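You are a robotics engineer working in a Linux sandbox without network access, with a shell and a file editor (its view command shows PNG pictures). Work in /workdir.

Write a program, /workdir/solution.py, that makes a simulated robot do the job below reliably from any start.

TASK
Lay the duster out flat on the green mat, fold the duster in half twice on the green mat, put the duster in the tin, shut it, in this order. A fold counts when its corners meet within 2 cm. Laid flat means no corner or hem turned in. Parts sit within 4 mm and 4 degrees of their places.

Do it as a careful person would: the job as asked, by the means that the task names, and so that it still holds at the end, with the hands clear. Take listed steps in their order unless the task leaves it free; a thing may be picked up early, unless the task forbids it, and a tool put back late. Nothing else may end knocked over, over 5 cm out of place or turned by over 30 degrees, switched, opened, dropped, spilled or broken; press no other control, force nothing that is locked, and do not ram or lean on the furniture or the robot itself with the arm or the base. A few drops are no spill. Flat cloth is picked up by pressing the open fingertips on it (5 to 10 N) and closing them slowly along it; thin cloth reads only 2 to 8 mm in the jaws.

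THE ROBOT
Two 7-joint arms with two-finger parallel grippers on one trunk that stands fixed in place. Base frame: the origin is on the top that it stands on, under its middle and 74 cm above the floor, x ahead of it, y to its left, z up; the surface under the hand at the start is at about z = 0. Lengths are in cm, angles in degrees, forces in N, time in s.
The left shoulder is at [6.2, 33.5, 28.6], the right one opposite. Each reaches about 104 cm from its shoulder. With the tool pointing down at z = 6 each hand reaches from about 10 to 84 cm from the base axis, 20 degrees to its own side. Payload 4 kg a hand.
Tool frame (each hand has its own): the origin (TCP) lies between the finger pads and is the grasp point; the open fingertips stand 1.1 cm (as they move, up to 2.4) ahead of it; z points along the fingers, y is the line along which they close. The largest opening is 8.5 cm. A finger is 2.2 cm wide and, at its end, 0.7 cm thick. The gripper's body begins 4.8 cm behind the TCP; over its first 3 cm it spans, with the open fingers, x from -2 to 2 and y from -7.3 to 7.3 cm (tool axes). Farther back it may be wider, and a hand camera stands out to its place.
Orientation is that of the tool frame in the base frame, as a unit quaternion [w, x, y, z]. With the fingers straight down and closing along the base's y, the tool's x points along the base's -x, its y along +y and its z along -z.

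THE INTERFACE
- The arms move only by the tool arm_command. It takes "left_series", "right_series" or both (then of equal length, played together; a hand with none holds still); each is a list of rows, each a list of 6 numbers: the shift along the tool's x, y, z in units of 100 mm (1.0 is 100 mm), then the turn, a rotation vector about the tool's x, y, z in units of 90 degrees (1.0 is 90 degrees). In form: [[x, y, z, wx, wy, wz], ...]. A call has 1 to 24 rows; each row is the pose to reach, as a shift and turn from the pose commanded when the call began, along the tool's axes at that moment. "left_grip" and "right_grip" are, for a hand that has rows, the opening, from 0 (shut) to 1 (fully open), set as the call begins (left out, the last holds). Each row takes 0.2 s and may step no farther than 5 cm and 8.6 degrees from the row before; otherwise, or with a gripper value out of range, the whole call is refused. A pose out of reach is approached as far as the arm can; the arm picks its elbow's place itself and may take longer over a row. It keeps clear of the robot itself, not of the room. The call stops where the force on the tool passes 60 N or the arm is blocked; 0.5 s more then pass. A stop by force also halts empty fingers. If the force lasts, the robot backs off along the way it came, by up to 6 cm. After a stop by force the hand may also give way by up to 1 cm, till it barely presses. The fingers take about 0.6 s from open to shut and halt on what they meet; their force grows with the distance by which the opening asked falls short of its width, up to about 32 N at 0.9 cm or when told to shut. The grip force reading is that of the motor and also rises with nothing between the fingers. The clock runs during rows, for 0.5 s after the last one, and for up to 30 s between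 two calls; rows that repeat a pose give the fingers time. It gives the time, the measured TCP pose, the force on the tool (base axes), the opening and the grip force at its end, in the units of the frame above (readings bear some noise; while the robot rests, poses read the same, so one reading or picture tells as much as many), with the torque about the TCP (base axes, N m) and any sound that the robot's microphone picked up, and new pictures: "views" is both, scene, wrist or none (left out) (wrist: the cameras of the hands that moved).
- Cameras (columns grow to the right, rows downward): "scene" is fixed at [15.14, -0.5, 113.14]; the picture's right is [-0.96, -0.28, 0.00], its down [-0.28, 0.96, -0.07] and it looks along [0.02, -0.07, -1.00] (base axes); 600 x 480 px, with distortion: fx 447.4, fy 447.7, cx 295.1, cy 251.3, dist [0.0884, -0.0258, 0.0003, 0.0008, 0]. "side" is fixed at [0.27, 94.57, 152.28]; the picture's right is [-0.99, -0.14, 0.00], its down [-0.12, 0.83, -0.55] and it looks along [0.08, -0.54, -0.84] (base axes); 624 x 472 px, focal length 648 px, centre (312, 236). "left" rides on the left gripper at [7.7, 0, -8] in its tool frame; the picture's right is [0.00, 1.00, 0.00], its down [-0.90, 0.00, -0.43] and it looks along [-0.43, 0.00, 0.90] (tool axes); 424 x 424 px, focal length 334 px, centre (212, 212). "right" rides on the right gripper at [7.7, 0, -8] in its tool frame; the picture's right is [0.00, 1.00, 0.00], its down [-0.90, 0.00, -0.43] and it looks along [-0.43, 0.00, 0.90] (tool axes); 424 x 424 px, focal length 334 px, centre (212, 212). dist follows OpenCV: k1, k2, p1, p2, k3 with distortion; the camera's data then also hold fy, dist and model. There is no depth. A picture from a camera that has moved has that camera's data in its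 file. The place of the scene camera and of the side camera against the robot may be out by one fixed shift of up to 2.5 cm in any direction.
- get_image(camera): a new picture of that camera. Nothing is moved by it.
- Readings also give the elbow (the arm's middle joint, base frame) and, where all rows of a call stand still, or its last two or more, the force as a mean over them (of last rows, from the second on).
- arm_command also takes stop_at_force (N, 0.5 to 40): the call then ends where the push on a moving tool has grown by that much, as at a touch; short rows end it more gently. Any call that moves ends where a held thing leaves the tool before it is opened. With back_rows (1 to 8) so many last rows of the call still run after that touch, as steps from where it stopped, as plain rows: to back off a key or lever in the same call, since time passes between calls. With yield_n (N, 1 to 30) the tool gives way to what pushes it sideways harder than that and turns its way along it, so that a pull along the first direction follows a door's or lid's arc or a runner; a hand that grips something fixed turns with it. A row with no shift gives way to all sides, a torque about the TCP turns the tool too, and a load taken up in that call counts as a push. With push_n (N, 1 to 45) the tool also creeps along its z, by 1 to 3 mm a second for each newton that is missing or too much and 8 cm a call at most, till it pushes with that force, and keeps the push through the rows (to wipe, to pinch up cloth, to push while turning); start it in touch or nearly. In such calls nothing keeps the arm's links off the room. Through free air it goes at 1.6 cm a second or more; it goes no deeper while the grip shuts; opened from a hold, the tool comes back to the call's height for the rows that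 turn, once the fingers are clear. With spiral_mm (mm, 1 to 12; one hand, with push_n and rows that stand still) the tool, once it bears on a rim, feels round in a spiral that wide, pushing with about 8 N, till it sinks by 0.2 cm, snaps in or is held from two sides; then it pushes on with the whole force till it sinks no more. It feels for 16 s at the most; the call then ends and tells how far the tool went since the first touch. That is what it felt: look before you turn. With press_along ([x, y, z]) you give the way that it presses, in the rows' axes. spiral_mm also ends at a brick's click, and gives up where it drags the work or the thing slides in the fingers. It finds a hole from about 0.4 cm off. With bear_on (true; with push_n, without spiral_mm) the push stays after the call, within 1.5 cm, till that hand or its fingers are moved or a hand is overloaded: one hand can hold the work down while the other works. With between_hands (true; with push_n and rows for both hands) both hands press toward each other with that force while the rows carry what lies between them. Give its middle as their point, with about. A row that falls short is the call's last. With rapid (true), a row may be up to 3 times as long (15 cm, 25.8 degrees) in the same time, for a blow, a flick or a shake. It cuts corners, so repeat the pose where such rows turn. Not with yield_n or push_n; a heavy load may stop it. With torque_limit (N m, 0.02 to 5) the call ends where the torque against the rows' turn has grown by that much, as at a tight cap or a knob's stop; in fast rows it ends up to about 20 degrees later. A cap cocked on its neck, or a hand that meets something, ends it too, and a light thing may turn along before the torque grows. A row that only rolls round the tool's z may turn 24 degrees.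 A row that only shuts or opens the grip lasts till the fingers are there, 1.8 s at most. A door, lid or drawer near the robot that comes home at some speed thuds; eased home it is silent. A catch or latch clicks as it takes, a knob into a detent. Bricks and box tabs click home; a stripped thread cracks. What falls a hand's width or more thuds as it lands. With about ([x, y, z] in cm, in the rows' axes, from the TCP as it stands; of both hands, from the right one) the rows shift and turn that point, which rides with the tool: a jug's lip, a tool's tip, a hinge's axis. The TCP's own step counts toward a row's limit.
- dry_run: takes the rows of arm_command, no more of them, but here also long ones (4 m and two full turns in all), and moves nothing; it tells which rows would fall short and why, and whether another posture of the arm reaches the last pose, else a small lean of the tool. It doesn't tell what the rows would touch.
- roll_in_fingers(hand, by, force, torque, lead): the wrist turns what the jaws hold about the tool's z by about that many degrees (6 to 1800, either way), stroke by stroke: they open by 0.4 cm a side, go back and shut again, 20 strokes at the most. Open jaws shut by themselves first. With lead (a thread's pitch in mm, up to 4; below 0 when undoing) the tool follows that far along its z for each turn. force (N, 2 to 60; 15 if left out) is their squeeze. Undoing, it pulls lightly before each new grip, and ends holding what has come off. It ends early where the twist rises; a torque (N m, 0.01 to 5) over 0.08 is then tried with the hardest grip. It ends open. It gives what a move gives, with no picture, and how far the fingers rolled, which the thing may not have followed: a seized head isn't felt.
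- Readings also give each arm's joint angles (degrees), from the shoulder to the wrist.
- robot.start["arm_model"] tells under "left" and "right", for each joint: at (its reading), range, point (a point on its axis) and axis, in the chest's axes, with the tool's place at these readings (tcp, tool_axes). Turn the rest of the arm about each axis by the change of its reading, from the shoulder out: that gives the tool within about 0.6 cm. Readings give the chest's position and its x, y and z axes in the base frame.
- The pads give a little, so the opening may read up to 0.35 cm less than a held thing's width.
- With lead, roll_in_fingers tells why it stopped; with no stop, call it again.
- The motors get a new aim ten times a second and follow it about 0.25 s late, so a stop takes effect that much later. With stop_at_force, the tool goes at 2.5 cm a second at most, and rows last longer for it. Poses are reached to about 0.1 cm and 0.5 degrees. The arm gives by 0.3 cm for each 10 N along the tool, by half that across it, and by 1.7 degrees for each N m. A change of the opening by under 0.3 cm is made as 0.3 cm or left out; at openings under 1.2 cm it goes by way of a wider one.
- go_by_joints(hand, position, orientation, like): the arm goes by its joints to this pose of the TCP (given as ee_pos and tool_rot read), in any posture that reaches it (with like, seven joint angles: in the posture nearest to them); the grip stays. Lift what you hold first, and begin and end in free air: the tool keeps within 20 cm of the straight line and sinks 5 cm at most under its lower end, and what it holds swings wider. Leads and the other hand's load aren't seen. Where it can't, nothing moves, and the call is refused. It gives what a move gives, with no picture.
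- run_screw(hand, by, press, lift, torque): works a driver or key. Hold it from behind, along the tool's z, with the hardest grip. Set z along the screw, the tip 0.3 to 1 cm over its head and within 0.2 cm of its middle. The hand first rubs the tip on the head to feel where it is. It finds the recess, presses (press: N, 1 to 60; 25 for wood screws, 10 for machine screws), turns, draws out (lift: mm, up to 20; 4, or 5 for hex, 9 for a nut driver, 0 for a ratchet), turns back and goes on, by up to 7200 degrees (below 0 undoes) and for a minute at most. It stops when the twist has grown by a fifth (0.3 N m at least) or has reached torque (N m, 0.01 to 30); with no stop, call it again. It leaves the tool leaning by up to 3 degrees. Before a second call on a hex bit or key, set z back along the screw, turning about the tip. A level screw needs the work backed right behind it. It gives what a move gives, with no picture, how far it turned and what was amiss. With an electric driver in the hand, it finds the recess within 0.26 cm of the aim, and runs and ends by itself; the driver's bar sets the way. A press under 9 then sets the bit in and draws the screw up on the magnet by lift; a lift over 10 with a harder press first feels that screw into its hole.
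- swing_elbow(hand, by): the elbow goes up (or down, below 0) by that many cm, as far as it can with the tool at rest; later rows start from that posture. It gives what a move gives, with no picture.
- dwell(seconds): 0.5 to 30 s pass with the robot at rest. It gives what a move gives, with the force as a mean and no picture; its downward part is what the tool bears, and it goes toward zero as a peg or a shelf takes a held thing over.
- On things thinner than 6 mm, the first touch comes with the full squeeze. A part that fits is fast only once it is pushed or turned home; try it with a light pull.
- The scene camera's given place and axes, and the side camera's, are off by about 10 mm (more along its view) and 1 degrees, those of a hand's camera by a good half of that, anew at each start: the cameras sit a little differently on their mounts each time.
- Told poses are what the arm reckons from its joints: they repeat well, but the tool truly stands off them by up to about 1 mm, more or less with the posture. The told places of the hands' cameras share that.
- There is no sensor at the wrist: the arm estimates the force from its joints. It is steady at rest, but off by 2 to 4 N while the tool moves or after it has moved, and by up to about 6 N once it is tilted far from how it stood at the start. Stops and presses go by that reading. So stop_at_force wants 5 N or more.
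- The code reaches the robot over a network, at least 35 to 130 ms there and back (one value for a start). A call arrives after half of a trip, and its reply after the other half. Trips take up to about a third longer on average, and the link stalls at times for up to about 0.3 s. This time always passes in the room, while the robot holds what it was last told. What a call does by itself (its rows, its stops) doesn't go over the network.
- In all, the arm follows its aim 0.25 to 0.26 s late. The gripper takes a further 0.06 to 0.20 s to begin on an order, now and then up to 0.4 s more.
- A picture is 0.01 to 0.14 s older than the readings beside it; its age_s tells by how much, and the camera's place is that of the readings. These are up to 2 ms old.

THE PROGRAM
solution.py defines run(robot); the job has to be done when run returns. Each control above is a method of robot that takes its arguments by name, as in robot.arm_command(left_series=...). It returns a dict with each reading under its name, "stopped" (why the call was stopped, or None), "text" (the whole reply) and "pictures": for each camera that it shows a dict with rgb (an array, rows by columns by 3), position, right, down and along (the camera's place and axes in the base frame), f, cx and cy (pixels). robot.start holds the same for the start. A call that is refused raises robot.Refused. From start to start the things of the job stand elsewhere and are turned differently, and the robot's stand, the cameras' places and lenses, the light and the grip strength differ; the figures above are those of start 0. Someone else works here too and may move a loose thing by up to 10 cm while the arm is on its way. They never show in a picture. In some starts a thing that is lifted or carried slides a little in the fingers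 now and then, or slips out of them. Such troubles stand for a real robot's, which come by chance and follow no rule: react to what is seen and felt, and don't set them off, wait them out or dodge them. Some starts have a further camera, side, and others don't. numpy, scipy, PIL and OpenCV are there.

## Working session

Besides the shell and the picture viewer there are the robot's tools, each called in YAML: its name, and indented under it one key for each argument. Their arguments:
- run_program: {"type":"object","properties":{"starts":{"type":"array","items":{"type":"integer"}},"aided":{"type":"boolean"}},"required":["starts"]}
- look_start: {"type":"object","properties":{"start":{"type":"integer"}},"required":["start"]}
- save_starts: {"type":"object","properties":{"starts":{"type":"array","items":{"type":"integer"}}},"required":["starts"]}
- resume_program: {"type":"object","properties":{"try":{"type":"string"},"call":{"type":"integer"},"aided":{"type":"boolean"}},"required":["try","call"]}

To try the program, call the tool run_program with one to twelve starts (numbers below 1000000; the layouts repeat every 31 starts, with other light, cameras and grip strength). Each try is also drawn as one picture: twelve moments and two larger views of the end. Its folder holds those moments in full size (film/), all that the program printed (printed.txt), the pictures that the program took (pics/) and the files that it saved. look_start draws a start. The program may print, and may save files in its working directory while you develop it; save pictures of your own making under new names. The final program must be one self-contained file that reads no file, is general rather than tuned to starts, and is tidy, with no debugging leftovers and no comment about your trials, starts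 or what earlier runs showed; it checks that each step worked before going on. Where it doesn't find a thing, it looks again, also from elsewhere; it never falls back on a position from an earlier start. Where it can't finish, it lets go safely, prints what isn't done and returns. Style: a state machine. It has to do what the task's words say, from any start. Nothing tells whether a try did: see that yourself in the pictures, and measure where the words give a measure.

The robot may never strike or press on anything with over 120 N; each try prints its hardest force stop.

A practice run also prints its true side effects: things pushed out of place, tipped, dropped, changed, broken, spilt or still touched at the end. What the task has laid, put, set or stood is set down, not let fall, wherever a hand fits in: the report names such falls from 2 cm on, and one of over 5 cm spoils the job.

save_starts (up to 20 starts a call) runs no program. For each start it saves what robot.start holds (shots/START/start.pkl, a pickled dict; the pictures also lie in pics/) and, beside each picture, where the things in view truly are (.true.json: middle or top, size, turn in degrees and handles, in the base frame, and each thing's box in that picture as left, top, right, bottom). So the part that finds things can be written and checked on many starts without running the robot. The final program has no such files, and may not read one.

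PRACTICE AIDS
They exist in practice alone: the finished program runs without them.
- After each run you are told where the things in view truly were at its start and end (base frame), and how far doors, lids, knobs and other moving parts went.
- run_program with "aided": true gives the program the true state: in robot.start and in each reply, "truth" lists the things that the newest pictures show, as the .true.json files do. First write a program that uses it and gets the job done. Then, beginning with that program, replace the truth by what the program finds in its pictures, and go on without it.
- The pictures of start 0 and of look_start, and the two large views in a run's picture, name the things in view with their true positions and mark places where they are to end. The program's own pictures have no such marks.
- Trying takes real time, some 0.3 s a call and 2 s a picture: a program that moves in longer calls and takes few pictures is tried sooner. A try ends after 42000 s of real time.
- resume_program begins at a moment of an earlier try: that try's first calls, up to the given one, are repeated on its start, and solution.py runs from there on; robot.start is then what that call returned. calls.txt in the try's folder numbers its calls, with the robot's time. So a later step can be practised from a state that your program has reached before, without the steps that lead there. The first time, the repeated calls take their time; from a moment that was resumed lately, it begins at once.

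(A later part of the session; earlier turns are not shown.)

```bash
cd /workdir; ls; ls dev; wc -l dev/*.py; cat mk.sh
```

```text
__pycache__
c.py
cal1.pkl
cal31.pkl
cal35.pkl
cal4.pkl
cal8.pkl
common.py
dev
dev_016
dev_025
dev_028
dev_029
dev_030
dev_031
dev_037
dev_038
drift.py
e.py
e1.py
e2.py
f19.txt
f3.txt
ff.sh
final.py
k1.py
k2.py
k3.py
k4.py
ld.py
lg.py
m.png
m0.png
m1.png
m2.png
mk.sh
mon.py
o.py
off.py
pics
runs
shots
show.py
show2.py
sl.py
solution.py
st.py
start0
sub.py
t1.py
t10.py
t11.py
t12.py
t13.py
t14.py
t15.py
t16.py
t17.py
t18.py
t19.py
t2.py
t3.py
t4.py
t5.py
t6.py
t7.py
t8.py
t9.py
tr.py
v.py
w.py
z.py
arms.py
cloth.py
core.py
eyes.py
fake.py
flat.py
fold.py
fold2.py
fold3.py
fold4.py
full.py
hands.py
lay1.py
lid1.py
main.py
old
sc1.py
sc2.py
scene.py
sight.py
spy.py
st4.py
st5.py
tin.py
tri.py
two.py
x3.py
   207 dev/arms.py
   122 dev/cloth.py
   229 dev/core.py
    51 dev/eyes.py
    91 dev/fake.py
   151 dev/flat.py
    50 dev/fold.py
    60 dev/fold2.py
    40 dev/fold3.py
    47 dev/fold4.py
     1 dev/full.py
   229 dev/hands.py
    62 dev/lay1.py
    12 dev/lid1.py
   170 dev/main.py
    50 dev/sc1.py
    86 dev/sc2.py
   116 dev/scene.py
   191 dev/sight.py
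    28 dev/spy.py
    33 dev/st4.py
    43 dev/st5.py
   133 dev/tin.py
   134 dev/tri.py
   100 dev/two.py
    68 dev/x3.py
  2504 total
cd /workdir/dev; cat core.py sight.py cloth.py arms.py eyes.py scene.py hands.py flat.py fold.py tin.py main.py > ../final.py
if [ -n "$1" ]; then cat ../final.py spy.py x3.py $1.py > ../solution.py; else cp ../final.py ../solution.py; fi; cd ..; python3 -m py_compile solution.py
```

```bash
cd /workdir; cat dev/fold.py dev/main.py
```

```text
# ---------------------------------------------------------------- folding

# Distance before the end, height and lean of the hands while they lay the hanging halves down.
DRAPE_PATH = ((19.7, 15, 15), (18.4, 12.9, 15), (14.4, 11.7, 15), (10, 9.4, 17), (5, 5.3, 21), (0, 1.0, 25))
# Where the hands end that, against the mat's middle.
DRAPE_END = np.array([15.0, -1.9])
# Share of the way, height as a share of it, and tilt of the hand that takes one end of the strip over to the other.
FLIP_PATH = ((0.03, 0.12, -39), (0.18, 0.3, -25), (0.5, 0.41, -5), (0.75, 0.35, 8), (0.95, 0.2, 12), (1, 0.05, 13))
# Distance, height and tilt of the open hand that then strokes the end down and leaves.
FLIP_STROKE = ((-0.5, 2.0, 8), (1.0, 1.7, 2), (3.8, 1.5, 0), (3.8, 5, 0), (0, 12, 0))
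# How far from the crease that hand holds the end, and how far short of the other end it lets go.
FLIP_ASIDE, FLIP_SHORT = 10.0, 2.5


def fold_sheet(hands, outline, tips):
    """Lifts the duster along its middle line, turns it by a quarter and lays the hanging halves down together."""
    mat = hands.scene.mat
    corners = np.array([tip.place for tip in tips])
    near, *_, far = sorted((corners + np.roll(corners, 1, 0)) / 2, key=lambda middle: middle @ unit(mat.yaw))
    along = heading(far - near)
    near, far = (outline.rim_toward((near + far) / 2, along + turn) for turn in (180, 0))
    later = {hand: [(mat.at(*DRAPE_END + [0, side * SIDE / 2]), mat.yaw + 90 - along)] for hand, side in zip(HANDS, (1, -1))}
    pair = Pair(hands, {"right": Tip(near, along, 0), "left": Tip(far, along + 180, 0)}, dict.fromkeys(HANDS, AT_HEM), later)
    pair.take(outline)
    pair.go([(pair.middle, 15, pair.along, 0), (mat.at(*DRAPE_END - [9, 0]), 15, mat.yaw + 50, -5)])
    pair.go([(mat.at(*DRAPE_END - [before, 0]), z, mat.yaw + 90, -lean) for before, z, lean in DRAPE_PATH], step=2.0)
    pair.release()
    hands.scene.duster = mat.at(*DRAPE_END - [5, 0])


def straighten_strip(spreader, outline, strip):
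    """Draws out the end of the strip's crease that falls shortest."""
    ends = [(outline.farthest(strip.yaw + turn).place, strip.at(*strip.size * [side, -1] / 2), strip.yaw + turn + 180)
            for side, turn in ((1, -45), (-1, -135))]
    place, corner, inward = max(ends, key=lambda end: dist(*end[:2]))
    spreader.tug(outline, Tip(place, inward, 0), corner - place, curl=0.5)


def fold_strip(hands, outline, strip):
    """Takes the right end of the once folded duster over onto its left end."""
    arms, way = hands.arms, strip.yaw
    near = hands.scoop(outline, strip, FLIP_ASIDE)
    start, end = near + SCOOP_DEPTH * unit(way), outline.rim_toward(near + FOLDED * unit(way), way) - FLIP_SHORT * unit(way)
    route = [edge_on(start + share * (end - start), 1.1 + z * dist(start, end), way, 0.3, tilt) for share, z, tilt in FLIP_PATH]
    hands.make_sure(arms.move({"right": route}, step=1.5, turn=5), "right")
    arms.hold(["right"], 3, grip={"right": 3.4})
    arms.move({"right": [edge_on(end + d * unit(way), z, way, 3.4, tilt) for d, z, tilt in FLIP_STROKE]}, step=1.2)
    hands.scene.duster = strip.centre + SIDE / 4 * unit(way)


# ---------------------------------------------------------------- the job

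MOST_STEPS = 48
LEFT_TO_DO = {"find_things": 0, "make_room": 0, "spread": 0, "fold_once": 1, "fold_twice": 1, "check_folds": 1,
              "put_back": 2, "stow": 2, "check_tin": 2, "shut": 3}
STEPS = ("laying the duster flat on the mat", "folding it twice", "putting it in the tin", "shutting the tin")


class Job:
    """The state machine. Each state looks whether the step before it has worked, acts, and names the next."""

    def __init__(self, robot):
        self.robot, self.arms = robot, Arms(robot)
        self.eyes = Eyes(robot, self.arms)
        self.scene = Scene(self.arms, self.eyes)
        self.hands = Hands(self.arms, self.eyes, self.scene)
        self.spreader = Spreader(self.hands)
        self.tin_moves = self.drags = self.lays = self.tugs = self.idle = self.troubles = 0
        self.least_flaw = np.inf
        self.flat = self.tin_home = None

    def run(self):
        state = "find_things"
        for _ in range(MOST_STEPS):
            try:
                if state != "find_things" and self.scene.tin is None:
                    self.scene.find_boxes()
                state, self.troubles = getattr(self, state)(), 0
            except (Trouble, self.robot.Refused) as trouble:
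                print(f"{state}: {trouble}")
                self.troubles += 1
                self.let_go()
                state = "spread" if state == "fold_once" else state
            if state == "done":
                return
        print("Not done:", ", ".join(STEPS[LEFT_TO_DO[state]:]))

    def let_go(self):
        """Sets down whatever the hands still hold and takes them clear."""
        arms = self.arms
        try:
            for hand in HANDS:
                if not arms.holds(hand):
                    arms.hold([hand], 1, grip={hand: max(arms.width(hand), 2.5)})
                    if arms.where(hand)[2] < 8:
                        self.hands.lift(hand)
            holding = [hand for hand in HANDS if arms.holds(hand)]
            if len(holding) == 1 and arms.where(holding[0])[2] > 8 and arms.width(holding[0]) < 2:
                self.scene.park(OTHER[holding[0]])
                self.spreader.trail(holding[0], self.scene.mat.yaw - 105, hanging=True)
            elif holding:
                arms.move({hand: arms.where(hand) * (1 - UP) + 1.5 * UP for hand in holding}, step=0.5, stop_at_force=5)
                arms.hold(holding, 2, grip={hand: arms.width(hand) + 2.2 for hand in holding})
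                self.hands.lift(*holding)
        except (Trouble, self.robot.Refused):
            arms.hold(HANDS, 2, grip=dict.fromkeys(HANDS, 4.0))
        self.scene.mind(*(box for box in (self.scene.tin, self.scene.lid) if box))

    def start_over(self):
        self.least_flaw, self.tugs, self.lays = np.inf, 0, self.lays + 2
        return "make_room"

    def shift_tin(self, zones, worth):
        """Moves the tin out of some zones, as near its own place as they allow; False if it may stay."""
        scene = self.scene
        scene.measure(scene.tin)
        self.tin_home = self.tin_home or Rect(scene.tin.centre, scene.tin.yaw, TIN_SIDE)
        goal, gain = free_place(scene.tin, self.tin_home, scene.lid, zones)
        self.tin_moves = self.tin_moves + 1 if gain > worth and self.tin_moves < 3 else 0
        if self.tin_moves:
            move_tin(self.arms, scene, goal)
        return self.tin_moves > 0

    def find_things(self):
        self.arms.set_posture("right", PARK["right"])
        self.scene.find_mat()
        self.scene.find_boxes()
        return "make_room"

    def make_room(self):
        mat = self.scene.mat
        zones = [Rect(mat.at(5, -2), mat.yaw, mat.size + [10, 12]), Rect(mat.at(0, -30), mat.yaw, (28, 24))]
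        return "make_room" if self.shift_tin(zones, 12) else "spread"

    def spread(self):
        spreader, mat, outline = self.spreader, self.scene.mat, self.scene.find_duster()
        sheet = outline.fit((SIDE, SIDE))
        tips = outline.corner_tips(sheet)
        share, (slack, bulge) = outline.share(sheet), outline.flaws(tips)
        flaw = max(slack, 1.4 * bulge, 40 * (0.985 - share))
        self.idle = self.idle + 1 if flaw > self.least_flaw - 0.15 else 0
        self.least_flaw, self.tugs = min(flaw, self.least_flaw), self.tugs + 1
        placed = spare(sheet, mat) > -0.4 - 0.15 * self.tugs
        allowed = 3.2 if self.idle >= 3 else min(1.0 + 0.15 * (self.lays + self.tugs) + 1.0 * (not placed), 3.2)
        if flaw < allowed and placed:
            self.flat = outline, tips
            return "fold_once"
        if flaw < allowed and self.tugs < 12:
            self.least_flaw = np.inf
            spreader.place(outline, sheet, tips)
        elif flaw < 7.5 and bulge < 2.9 and self.idle < (3 if flaw < 3.2 else 2) and self.tugs < 10:
            spreader.smooth(outline, sheet, tips, self.idle + self.troubles)
        else:
            self.least_flaw, self.tugs = np.inf, 0
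            heaped = outline.centre[1] < mat.centre[1] - 22 or self.scene.tin.outside(outline.centre) < 0
            pair = None if heaped else spreader.plan_lay(outline, self.lays > 0 and share < 0.62, self.troubles)
            if pair:
                self.lays += 1
                spreader.lay(outline, pair)
            else:
                self.drags += 1
                spreader.drag(outline, self.drags - 1)
        return "spread"

    def fold_once(self):
        self.tugs = 0
        fold_sheet(self.hands, *self.flat)
        return "fold_twice"

    def folded_shape(self, outline, length):
        """The rectangle that the duster fills when folded to a length, or None where its corners do not meet."""
        shape = outline.fit((FOLDED, length))
        short, over = outline.misfit(shape)
        return shape if short < 2.2 and over < 1.5 else None

    def fold_twice(self):
        mat, outline = self.scene.mat, self.scene.find_duster()
        strip = outline.fit((SIDE, FOLDED)).facing(mat.yaw + 90)
        short, over = outline.misfit(strip)
        if strip.size[0] < SIDE or mat.outside(strip.corners()).max() > 2.5 or over > 2 or short > 5.5 - self.tugs:
            return self.start_over()
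        if short > 1.6 + self.tugs / 2:
            self.tugs += 1
            straighten_strip(self.spreader, outline, strip)
            return "fold_twice"
        fold_strip(self.hands, outline, strip)
        return "check_folds"

    def check_folds(self):
        return "put_back" if self.folded_shape(self.scene.find_duster(), FOLDED) else self.start_over()

    def put_back(self):
        return "put_back" if self.shift_tin([Rect(self.scene.duster, self.scene.mat.yaw, FOLDED + 3)], 3) else "stow"

    def stow(self):
        outline = self.scene.find_duster()
        packet = self.folded_shape(outline, FOLDED)
        if packet is None:
            return self.start_over()
        stow_packet(self.hands, outline, packet.facing(self.scene.mat.yaw - 90))
        return "check_tin"

    def check_tin(self):
        sight = self.scene.measure(self.scene.tin)
        return "shut" if lies_in_tin(sight, self.scene.tin) else self.start_over()

    def shut(self):
        scene = self.scene
        scene.measure(scene.lid)
        if put_lid_on(self.arms, scene):
            scene.measure(scene.lid)
            if dist(scene.lid.centre, scene.tin.centre) < 1.0:
                return "done"
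        return "check_tin"


def run(robot):
    Job(robot).run()
```

```bash
cd /workdir; cat dev/hands.py dev/tin.py
```

```text
# ---------------------------------------------------------------- taking hold of cloth

# How far in from the edge the fingers stand, their opening and push, by how much the ridge that they gather is
# turned from the inward direction, and how far along that ridge they are set off. Two fingers on the cloth gather
# its top layer alone; to gather all, one stands on the mat beside it, lower by the layers' thickness.
Pinch = namedtuple("Pinch", "depth opening push askew aside layers", defaults=[0, 0.0, 0.0])
ON_TOP = Pinch(3.0, 3.6, 7.5)
AT_HEM = Pinch(2.0, 3.6, 7.5)
AT_CORNER = Pinch(1.7, 4.0, 7.0, 45, 3.7)
AT_CREASE = Pinch(1.1, 3.6, 7.5, 90, 0.0, 0.25)
AT_PACKET = Pinch(1.7, 5.2, 10.0, 90, 0.0, 0.6)
PRESSING = Pinch(4.0, 0.6, 5.0)
LEANS = np.array([pose((0, 0), 0, 0, lean, toward) for lean in (12, 26) for toward in range(0, 360, 45)] + [0 * UP])
# The hand that takes an edge by its faces: how far it reaches in, its opening, its tilt about the edge, its lean along
# it, and its roll while it goes in under the raised corner.
SCOOP_DEPTH, SCOOP_OPENING, SCOOP_TILT, SCOOP_LEAN, SCOOP_ROLL = 3.0, 7.0, -45.0, 15.0, 35.0
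SCOOP_ENTRY = 4.8
# The hand that raises the corner: distance from the edge and from the crease, height, and lean away from the other.
RAISE_PATH = ((2.2, 2.6, 2.5, 8), (2.7, 2.8, 4.7, 17), (3.5, 3.3, 7.0, 23))
LOWER_PATH = ((3.1, 2.5, 5.2, 23), (2.4, 1.8, 2.6, 23))


def edge_on(place, z, inward, opening, tilt, roll=0.0):
    """The pose of the right hand, tilted about an edge, that has its outer fingertip at a place and height."""
    along, way = np.r_[unit(inward - 90), 0], np.r_[unit(inward), 0]
    turns = Rot.from_rotvec([-tilt * along, SCOOP_LEAN * way, roll * UP[:3]], degrees=True)
    side, across, body = (turns[0] * turns[1] * turns[2]).apply([along, way, UP[:3]])
    drawn_back = FINGER_LINK - np.sqrt(FINGER_LINK**2 - max(opening / 2 - FINGER, 0)**2)
    middle = np.r_[place, z] + opening / 2 * across - drawn_back * body
    p = pose(middle, middle[2], 0, np.degrees(np.arccos(body[2])), heading(body))
    p[3] = heading(lean_matrix(p[None])[0].T @ side)
    return unwound("right", p)


class Hands:
    """The ways in which a hand takes, carries and lets go of cloth."""

    def __init__(self, arms, eyes, scene):
        self.arms, self.eyes, self.scene = arms, eyes, scene
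        self.wary = True

    def options(self, hand, tip, pinch, later=()):
        """Poses with both fingertips level for a pinch at a tip, the best first, and their costs.

        later holds the (place, turn) pairs that the hand is to go on to.
        """
        axis = tip.inward + pinch.askew
        spot = tip.place + pinch.depth * unit(tip.inward) + pinch.aside * unit(axis)
        twists = (0, -10, 10) if pinch.aside else (0, -12, 12, -24, 24)
        side, twist, lean = np.array(list(product((0, 180), twists, range(-22, 33, 6)))).T
        heights = 0.3 + self.scene.support(spot) + 1.1 * np.sin(np.radians(abs(lean)))
        poses = unwound(hand, [pose(spot, z, axis + s + t, l, axis + t) for z, s, t, l in zip(heights, side, twist, lean)])
        room = np.minimum(room_for(hand, poses, self.arms.boxes), room_for(hand, poses + 9 * UP, self.arms.boxes) + 1)
        cost = (twist / 24)**2 + (lean / 14)**2 + (pinch.aside > 0) * (np.minimum(lean, 0) / 6)**2
        cost = cost + 2 * np.maximum(1.5 - room, 0)**2
        for (xy, turn), yaw in product(later, np.unique(poses[:, 3])):
            ends = pose(xy, 2.5, yaw + turn) + LEANS
            cramped = max(2 - room_for(hand, ends, self.arms.boxes).max(), 0)
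            cost[poses[:, 3] == yaw] += (roll_excess(hand, xy, yaw + turn) / 8)**2 + cramped**2 / 2
        return poses[cost.argsort()], np.sort(cost)

    def nearer_hand(self, tip, pinch, later, rather):
        """The hand that can best work alone at a tip, its pose there and the cost of that."""
        best = {hand: [column[0] for column in self.options(hand, tip, pinch, later)] for hand in HANDS}
        hand = min(HANDS, key=lambda h: best[h][1] + 2 * (h != rather))
        return hand, *best[hand]

    def hover(self, hand, p, opening):
        """Takes the hand over pose p, with its camera nearly above the fingertips' place, and looks."""
        over = np.array([p + pose(-back * unit(p[3]), 11, 0) for back in (5, 2.5, 0)])
        room = room_for(hand, over, self.arms.boxes, self.arms.balls(OTHER[hand]))
        self.arms.travel(hand, over[np.minimum(room, 1.5).argmax()], grip={hand: opening})
        return Outline([self.eyes.snap(hand, close=True)], p[:2], 9)

    def compare(self, close, outline):
        """Gives a step up if the duster has been moved since it was planned, but not twice running."""
        self.wary = not (self.wary and close.differs(outline))
        if not self.wary:
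            raise Trouble("the duster is not where it was")

    def take(self, hand, p, tip, pinch, outline):
        """Looks again at a tip of the outline and pinches the cloth there."""
        for attempt in range(3):
            close = self.hover(hand, p, pinch.opening)
            again = close.tip_near(tip.place, 2.5) if tip.quality > 0 else None
            if again is not None:
                p = p + pose(again.place - tip.place, 0, 0)
                tip = again
            elif attempt == 0 and not self.arms.holds(OTHER[hand]):
                self.compare(close, outline)
            if self.arms.pinch(hand, p + pose(0.3 * attempt * unit(tip.inward), 0, 0), pinch.opening, pinch.push + attempt):
                return
            self.back_off(hand, p, tip.inward, pinch.opening)
        raise Trouble("the duster does not come into the fingers")

    def take_layers(self, hand, inside, inward, pinch, outline):
        """Pinches all layers at a fold, which lies straight outward from a place inside the outline."""
        def upon(seen):
            tilt = np.degrees(pinch.layers / (pinch.opening + FINGER))
            spot = seen.rim_toward(inside, inward + 180) + pinch.depth * unit(inward)
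            return unwound(hand, pose(spot, 0.5, inward - 90, tilt, inward + 180))

        p = upon(outline)
        for attempt in range(4):
            close = self.hover(hand, p, pinch.opening)
            if attempt == 0:
                self.compare(close, outline)
            p = upon(close) if close.area > 20 else p
            if self.arms.pinch(hand, p, pinch.opening, pinch.push, inward) and self.arms.width(hand) > pinch.layers - 0.2:
                return
            self.back_off(hand, p, inward, pinch.opening)
            pinch = pinch._replace(depth=pinch.depth + 0.3, opening=pinch.opening + 0.6)
        raise Trouble("the duster does not come into the fingers")

    def back_off(self, hand, p, inward, opening):
        """Lets go after a pinch at pose p, stroking outward what it has pushed in."""
        self.arms.hold([hand], 2, grip={hand: opening})
        self.arms.move({hand: [p + UP, p + pose(-2 * unit(inward), 1, 0), p + 6 * UP]}, step=1.5)

    def scoop(self, outline, shape, aside):
        """Takes all layers at a shape's near edge by their faces, so far aside of its crease; gives the edge's place.

        The left hand raises the crease's corner. The right goes in beneath it and slides along under the edge.
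        """
        def reaching(aside, depth, z=1.3, opening=SCOOP_OPENING, tilt=SCOOP_TILT, roll=0):
            return edge_on(corner + depth * way + aside * side, z, shape.yaw, opening, tilt, roll)

        def raising(path):
            return [np.r_[corner + depth * way + aside * side, z, yaw, lean * (way - side)] for depth, aside, z, lean in path]

        def close(*widths):
            for width in widths:
                arms.play({"right": np.tile(reaching(aside, SCOOP_DEPTH, opening=max(width, 0.3)), (3, 1))}, grip={"right": width})

        arms, (way, side) = self.arms, shape.axes()
        edge = outline.rim_toward(shape.at(0, aside - FOLDED / 2), shape.yaw + 180)
        corner, entry = edge - aside * side, [(-13, 9, -12), (-4, 2.5, -38), (-1.5, 1.3, SCOOP_TILT), (SCOOP_DEPTH, 1.3, SCOOP_TILT)]
        entry = [reaching(SCOOP_ENTRY, depth, z, tilt=tilt, roll=SCOOP_ROLL) for depth, z, tilt in entry]
        arms.travel("right", entry[0], grip={"right": SCOOP_OPENING})
        self.take_layers("left", corner + 2 * way + 6 * side, shape.yaw + 90, AT_CREASE, outline)
        yaw = arms.where("left")[3]
        self.make_sure(arms.move({"left": raising(RAISE_PATH)}, step=1.0, turn=4), "left")
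        under = (arms.move({"right": entry[1:3]}, step=2.0, stop_at_force=15)
                 and arms.move({"right": entry[3]}, step=1.0, stop_at_force=15))
        slide = [reaching((aside + SCOOP_ENTRY) / 2, SCOOP_DEPTH, roll=SCOOP_ROLL / 2), reaching(aside, SCOOP_DEPTH)]
        arms.move({"left": raising(LOWER_PATH), "right": slide if under else entry[0]}, step=0.8, turn=4)
        if under:
            close(4.5, 2.5)
        arms.hold(["left"], 2, grip={"left": 2.4})
        arms.move({"left": raising([(3.4, 0.8, 4.6, 23), (7.5, -1, 12, 20)])})
        if under:
            close(1.2, 0)
        self.scene.park("left")
        if not arms.holds("right") or arms.width("right") < 0.15:
            if under:
                close(2.5)
                arms.move({"right": [reaching(aside, depth, z, 2.5, tilt) for depth, z, tilt in ((-1, 1.5, -42), (-3, 5, -30), (-3, 11, 0))]}, step=1.2)
            raise Trouble("the duster's edge does not come between the fingers")
        return edge

    def make_sure(self, arrived, *hands):
        """Makes sure that hands which carry the duster have arrived and still hold it."""
        if not all(self.arms.holds(hand) for hand in hands):
            raise Trouble("the duster slipped out of the fingers")
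        if not arrived:
            raise Trouble("the hands were stopped on their way")

    def carry(self, routes, step=2.5, **options):
        self.make_sure(self.arms.glide(routes, fixed_end=False, step=step, **options), *routes)

    def lift(self, *hands):
        self.arms.glide({hand: self.arms.where(hand) + 10 * UP for hand in hands}, fixed_end=False)


class Pair:
    """Both hands holding the duster, on a line that runs from the right hand to the left."""

    def __init__(self, hands, tips, pinches, later):
        """Plans the grips; later holds, by hand, the (place, turn) pairs that it is to go on to."""
        self.hands, self.arms, self.tips, self.pinches = hands, hands.arms, tips, pinches
        self.along = nearest(heading(tips["left"].place - tips["right"].place), 45)
        (lefts, left_cost), (rights, right_cost) = (hands.options(h, tips[h], pinches[h], later[h]) for h in HANDS)
        i, k, apart = np.indices((10, 10, 3)).reshape(3, -1) * [[1], [1], [12]]
        leaning = rights[k] + np.outer(apart, pose((0, 0), 0, 0, 1, self.along + 180))
        gaps = [ball_gap(arm_balls("left", lefts[i] + z * UP), arm_balls("right", leaning)) for z in (0, 9)]
        cramped = np.maximum(1.5 - np.min(gaps + [room_for("right", leaning, self.arms.boxes) + 1], axis=0), 0)
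        cost = left_cost[i] + right_cost[k] + 2 * cramped**2 + (apart / 16)**2
        best = cost.argmin()
        self.cost, self.apart, self.poses = cost[best], apart[best], {"left": lefts[i[best]], "right": rights[k[best]]}

    def take(self, outline):
        arms = self.arms
        self.hands.scene.park("left")
        self.hands.take("right", self.poses["right"], self.tips["right"], self.pinches["right"], outline)
        self.hands.carry({"right": arms.where("right") + pose((0, 0), 0.4, 0, self.apart, self.along + 180)})
        self.hands.take("left", self.poses["left"], self.tips["left"], self.pinches["left"], outline)
        left, right = (arms.where(hand) for hand in HANDS)
        self.middle, self.span = (left + right)[:2] / 2, dist(left[:2], right[:2])
        self.along = nearest(heading((left - right)[:2]), self.along)
        self.yaws = {"left": left[3] - self.along, "right": right[3] - self.along}
        self.apart = np.clip(1.5 * (20 - self.span), 0, 16)

    def routes(self, stops):
        """Poses for stops of (middle, height, heading of the line, lean to its left)."""
        return {hand: [pose(middle + side * self.span / 2 * unit(along), z, along + self.yaws[hand], lean, along + 90)
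                       + pose((0, 0), 0, 0, side * self.apart, along) for middle, z, along, lean in stops]
                for hand, side in (("left", 1), ("right", -1))}

    def go(self, stops, **options):
        self.hands.carry(self.routes(stops), **options)
        self.middle, _, self.along, _ = stops[-1]

    def stretch(self, most):
        """Draws the hands apart till the cloth between them is taut."""
        goal = self.arms.where("left") + pose((most - self.span) * unit(self.along), 0, 0)
        self.arms.move({"left": goal}, step=0.35, stop_at_force=5)
        self.span = dist(*(self.arms.where(hand)[:2] for hand in HANDS))
        self.apart = np.clip(1.5 * (20 - self.span), 0, 16)

    def release(self, ahead=0.0):
        """Opens the fingers a little, strokes the freed edge down to the line's left and lifts the hands."""
        self.arms.hold(HANDS, 3, grip=dict.fromkeys(HANDS, 2.3))
        if ahead:
            way = unit(self.along + 90)
            self.arms.glide({hand: [self.arms.where(hand) * (1 - UP) + pose(d * way, z, 0) for d, z in ((1.5, 1.0), (ahead, 0.7))]
                             for hand in HANDS}, fixed_end=False, step=1.2)
        self.hands.lift(*HANDS)


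# ---------------------------------------------------------------- the tin

# Distance before the end, height and lean of the hand while it draws the hanging packet in over the tin's rim.
STOW_PATH = ((19, 19, 0), (18.5, 15, 0), (13, 13.5, 0), (8, 10, 0), (3, 5.8, -6), (0, 3, -14), (0, 1.6, -16))
KNOB_GRIP = 1.7
SEATED = 4.3


def free_place(tin, home, lid, zones):
    """The place nearest to home where the tin is out of some zones, and how much better it is than its own."""
    def overlap(box, other):
        return max(1 - min(other.outside(box.rim()).min(), box.outside(other.corners()).min()), 0)

    def cost(box):
        between = Rect((box.centre + tin.centre) / 2, (box.yaw + tin.yaw) / 2, TIN_SIDE)
        return (dist(box.centre, home.centre) + abs(box.yaw - yaw) / 6
                + 12 * sum(overlap(box, zone) for zone in zones)
                + 200 * (sum(overlap(box, solid) for solid in (lid, *ROOM[:2])) + overlap(between, lid)))

    yaw = nearest(home.yaw, tin.yaw, 90)
    shifts = product(range(-6, 25, 2), range(-26, 9, 2), (0, nearest(zones[0].yaw - yaw, 0, 90)))
    best = min((Rect(home.centre + [x, y], yaw + turn, TIN_SIDE, TIN_HEIGHT) for x, y, turn in shifts), key=cost)
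    return best, cost(tin) - cost(best)


def move_tin(arms, scene, goal):
    """Takes the tin by a wall and sets it down at goal."""
    hand, tin = "right", scene.tin
    turn, reach = goal.yaw - tin.yaw, (TIN_SIDE - TIN_WALL) / 2
    out = tin.yaw + np.repeat([0, 90, 180, 270], 2)
    poses = unwound(hand, [pose(tin.centre + reach * unit(a), 2.2, a + side) for a, side in zip(out, [90, -90] * 4)])
    ends = np.array([turned(p, goal.centre + reach * unit(a + turn), turn) for a, p in zip(out, poses)])
    room = np.minimum(room_for(hand, poses, ROOM), room_for(hand, ends, ROOM))
    best = (np.minimum(room, 5) - abs(poses[:, 3] - arms.where(hand)[3]) / 200).argmax()
    p, end = poses[best], ends[best]
    arms.travel(hand, p + 5 * UP, grip={hand: 3.6})
    if arms.move({hand: p}, step=1.0, stop_at_force=8):
        arms.hold([hand], 2, grip={hand: 0})
    if arms.holds(hand):
        arms.move({hand: [p + 1.2 * UP, end + 1.2 * UP]}, step=1.5, turn=5)
        arms.touch(hand, arms.where(hand) - 1.6 * UP, 6)
        tin.centre, tin.yaw = goal.centre + (arms.where(hand) - end)[:2], goal.yaw
    arms.hold([hand], 2, grip={hand: 3.0})
    arms.move({hand: arms.where(hand) + 9 * UP})


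def take_packet(hands, outline, packet):
    """Pinches the folded duster at the middle of its second fold; gives how much of it that takes up."""
    hands.scene.park("left")
    hands.take_layers("right", packet.centre, packet.yaw + 180, AT_PACKET, outline)
    return AT_PACKET.depth + AT_PACKET.opening / 2


def stow_packet(hands, outline, packet):
    """Lifts the folded duster by its second fold and draws it into the tin."""
    def route(way):
        end = tin.centre + last * unit(way)
        return [pose(end - before * unit(way), z, way + grip, lean, way) for before, z, lean in STOW_PATH]

    scene, arms, tin, hand = hands.scene, hands.arms, hands.scene.tin, "right"
    last = min(FOLDED / 2 + 0.7 - take_packet(hands, outline, packet), 4.2)
    p = arms.where(hand)
    grip = nearest(90, p[3] - packet.yaw, 180)
    hands.carry({hand: [pose(p[:2] - back * unit(packet.yaw), z, p[3]) + [0, 0, 0, 0, *(share * p[4:])]
                        for back, z, share in ((1, 5, 0.7), (3, 11, 0.3), (3, 19, 0))]})
    scene.mind(scene.lid)
    scene.duster = tin.centre
    way = min(nearest(tin.yaw + np.arange(0, 360, 90), packet.yaw),
              key=lambda way: ((way - packet.yaw) / 120)**2 + max(3 - room_for(hand, route(way), arms.boxes).min(), 0))
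    for _ in range(3):
        way, aim = nearest(tin.yaw, way, 90), tin.centre
        hands.carry({hand: pose(aim - 4 * unit(way), 19, way + grip)})
        if scene.follow(tin, [hands.eyes.snap(hand)]) > 0.2 and dist(tin.centre, aim) < 2:
            break
    way = nearest(tin.yaw, way, 90)
    hands.carry({hand: route(way)[:2]})
    hands.carry({hand: route(way)[2:]}, step=1.2, stop_at_force=12)
    arms.move({hand: [arms.where(hand) + pose(1.2 * unit(way), 0.3, 0)] * 3}, grip={hand: arms.width(hand) + 2.4})
    hands.lift(hand)
    scene.mind(tin, scene.lid)


def lies_in_tin(sight, tin):
    """Whether the duster is seen inside the tin, with nothing of it on or over the rim."""
    chart = Chart([sight], "yellow", tin.centre, 16, 0.15, z=TIN_HEIGHT, blue_hides=False)
    depth = tin.outside(chart.xy[chart.mask])
    inside, over = ((depth < -TIN_WALL).sum() * chart.cell**2, (depth > -TIN_WALL / 2).sum() * chart.cell**2)
    return inside > 80 and over < 0.6


def put_lid_on(arms, scene):
    """Takes the lid by its knob and presses it onto the tin; True if it went home."""
    tin, lid = scene.tin, scene.lid
    turn = nearest(tin.yaw - lid.yaw, 0, 90)
    yaws, leans = np.array(list(product(range(0, 360, 15), range(-20, 21, 5)))).T
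    heights = lid.top - LID_HEIGHT + KNOB_GRIP + 1.1 * np.sin(np.radians(abs(leans)))
    plans = []
    for hand in HANDS:
        poses = unwound(hand, [pose(lid.centre, z, yaw, lean, yaw) for z, yaw, lean in zip(heights, yaws, leans)])
        ends = np.array([turned(p, tin.centre, turn) for p in poses]) + SEATED * UP
        room = np.min([room_for(hand, q, ROOM) for q in (poses, (poses + ends) / 2, ends)], axis=0)
        cost = (2 * np.maximum(2 - room, 0)**2 + (leans / 10)**2 + 3 * (hand == "left")
                + abs(poses[:, 3] - arms.where(hand)[3]) / 200)
        plans.append((cost.min(), hand, poses[cost.argmin()]))
    _, hand, p = min(plans, key=lambda plan: plan[0])
    scene.park(OTHER[hand])
    arms.travel(hand, p + 4 * UP, grip={hand: 5.0})
    if not arms.touch(hand, p, 6):
        arms.hold([hand], 2, grip={hand: 0})
    home = False
    if arms.holds(hand) and arms.width(hand) > 2:
        p = arms.where(hand)
        seat = turned(p, tin.centre, turn) + (SEATED + LID_HEIGHT - lid.top) * UP
        home = seat_lid(arms, hand, p, seat)
        lid.centre, lid.yaw, lid.top = (tin.centre, tin.yaw, SEATED + LID_HEIGHT) if home else (lid.centre, lid.yaw, lid.top)
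    arms.hold([hand], 2, grip={hand: 5.0})
    arms.move({hand: arms.where(hand) + 8 * UP})
    return home


def seat_lid(arms, hand, start, seat):
    """Carries the held lid to its seat and presses it home; if it does not go in, takes it back."""
    over, lifted = seat + 1.8 * UP, start + UP * (seat[2] + 1.8 - start[2])
    carried = arms.move({hand: [lifted, over]}, step=2.5, turn=5)
    zero = np.clip(arms.force(hand)[2], -4, 4)
    if carried and arms.touch(hand, seat - 0.9 * UP, 6) and abs(arms.where(hand)[2] - seat[2]) < 0.25:
        arms.press(hand, [arms.where(hand)] * 3, zero + 10)
        return True
    if arms.holds(hand) and arms.move({hand: [arms.where(hand) + 1.5 * UP, lifted, start + UP]}, step=2.5, turn=5):
        arms.touch(hand, start - 0.9 * UP, 6)
    return False
```

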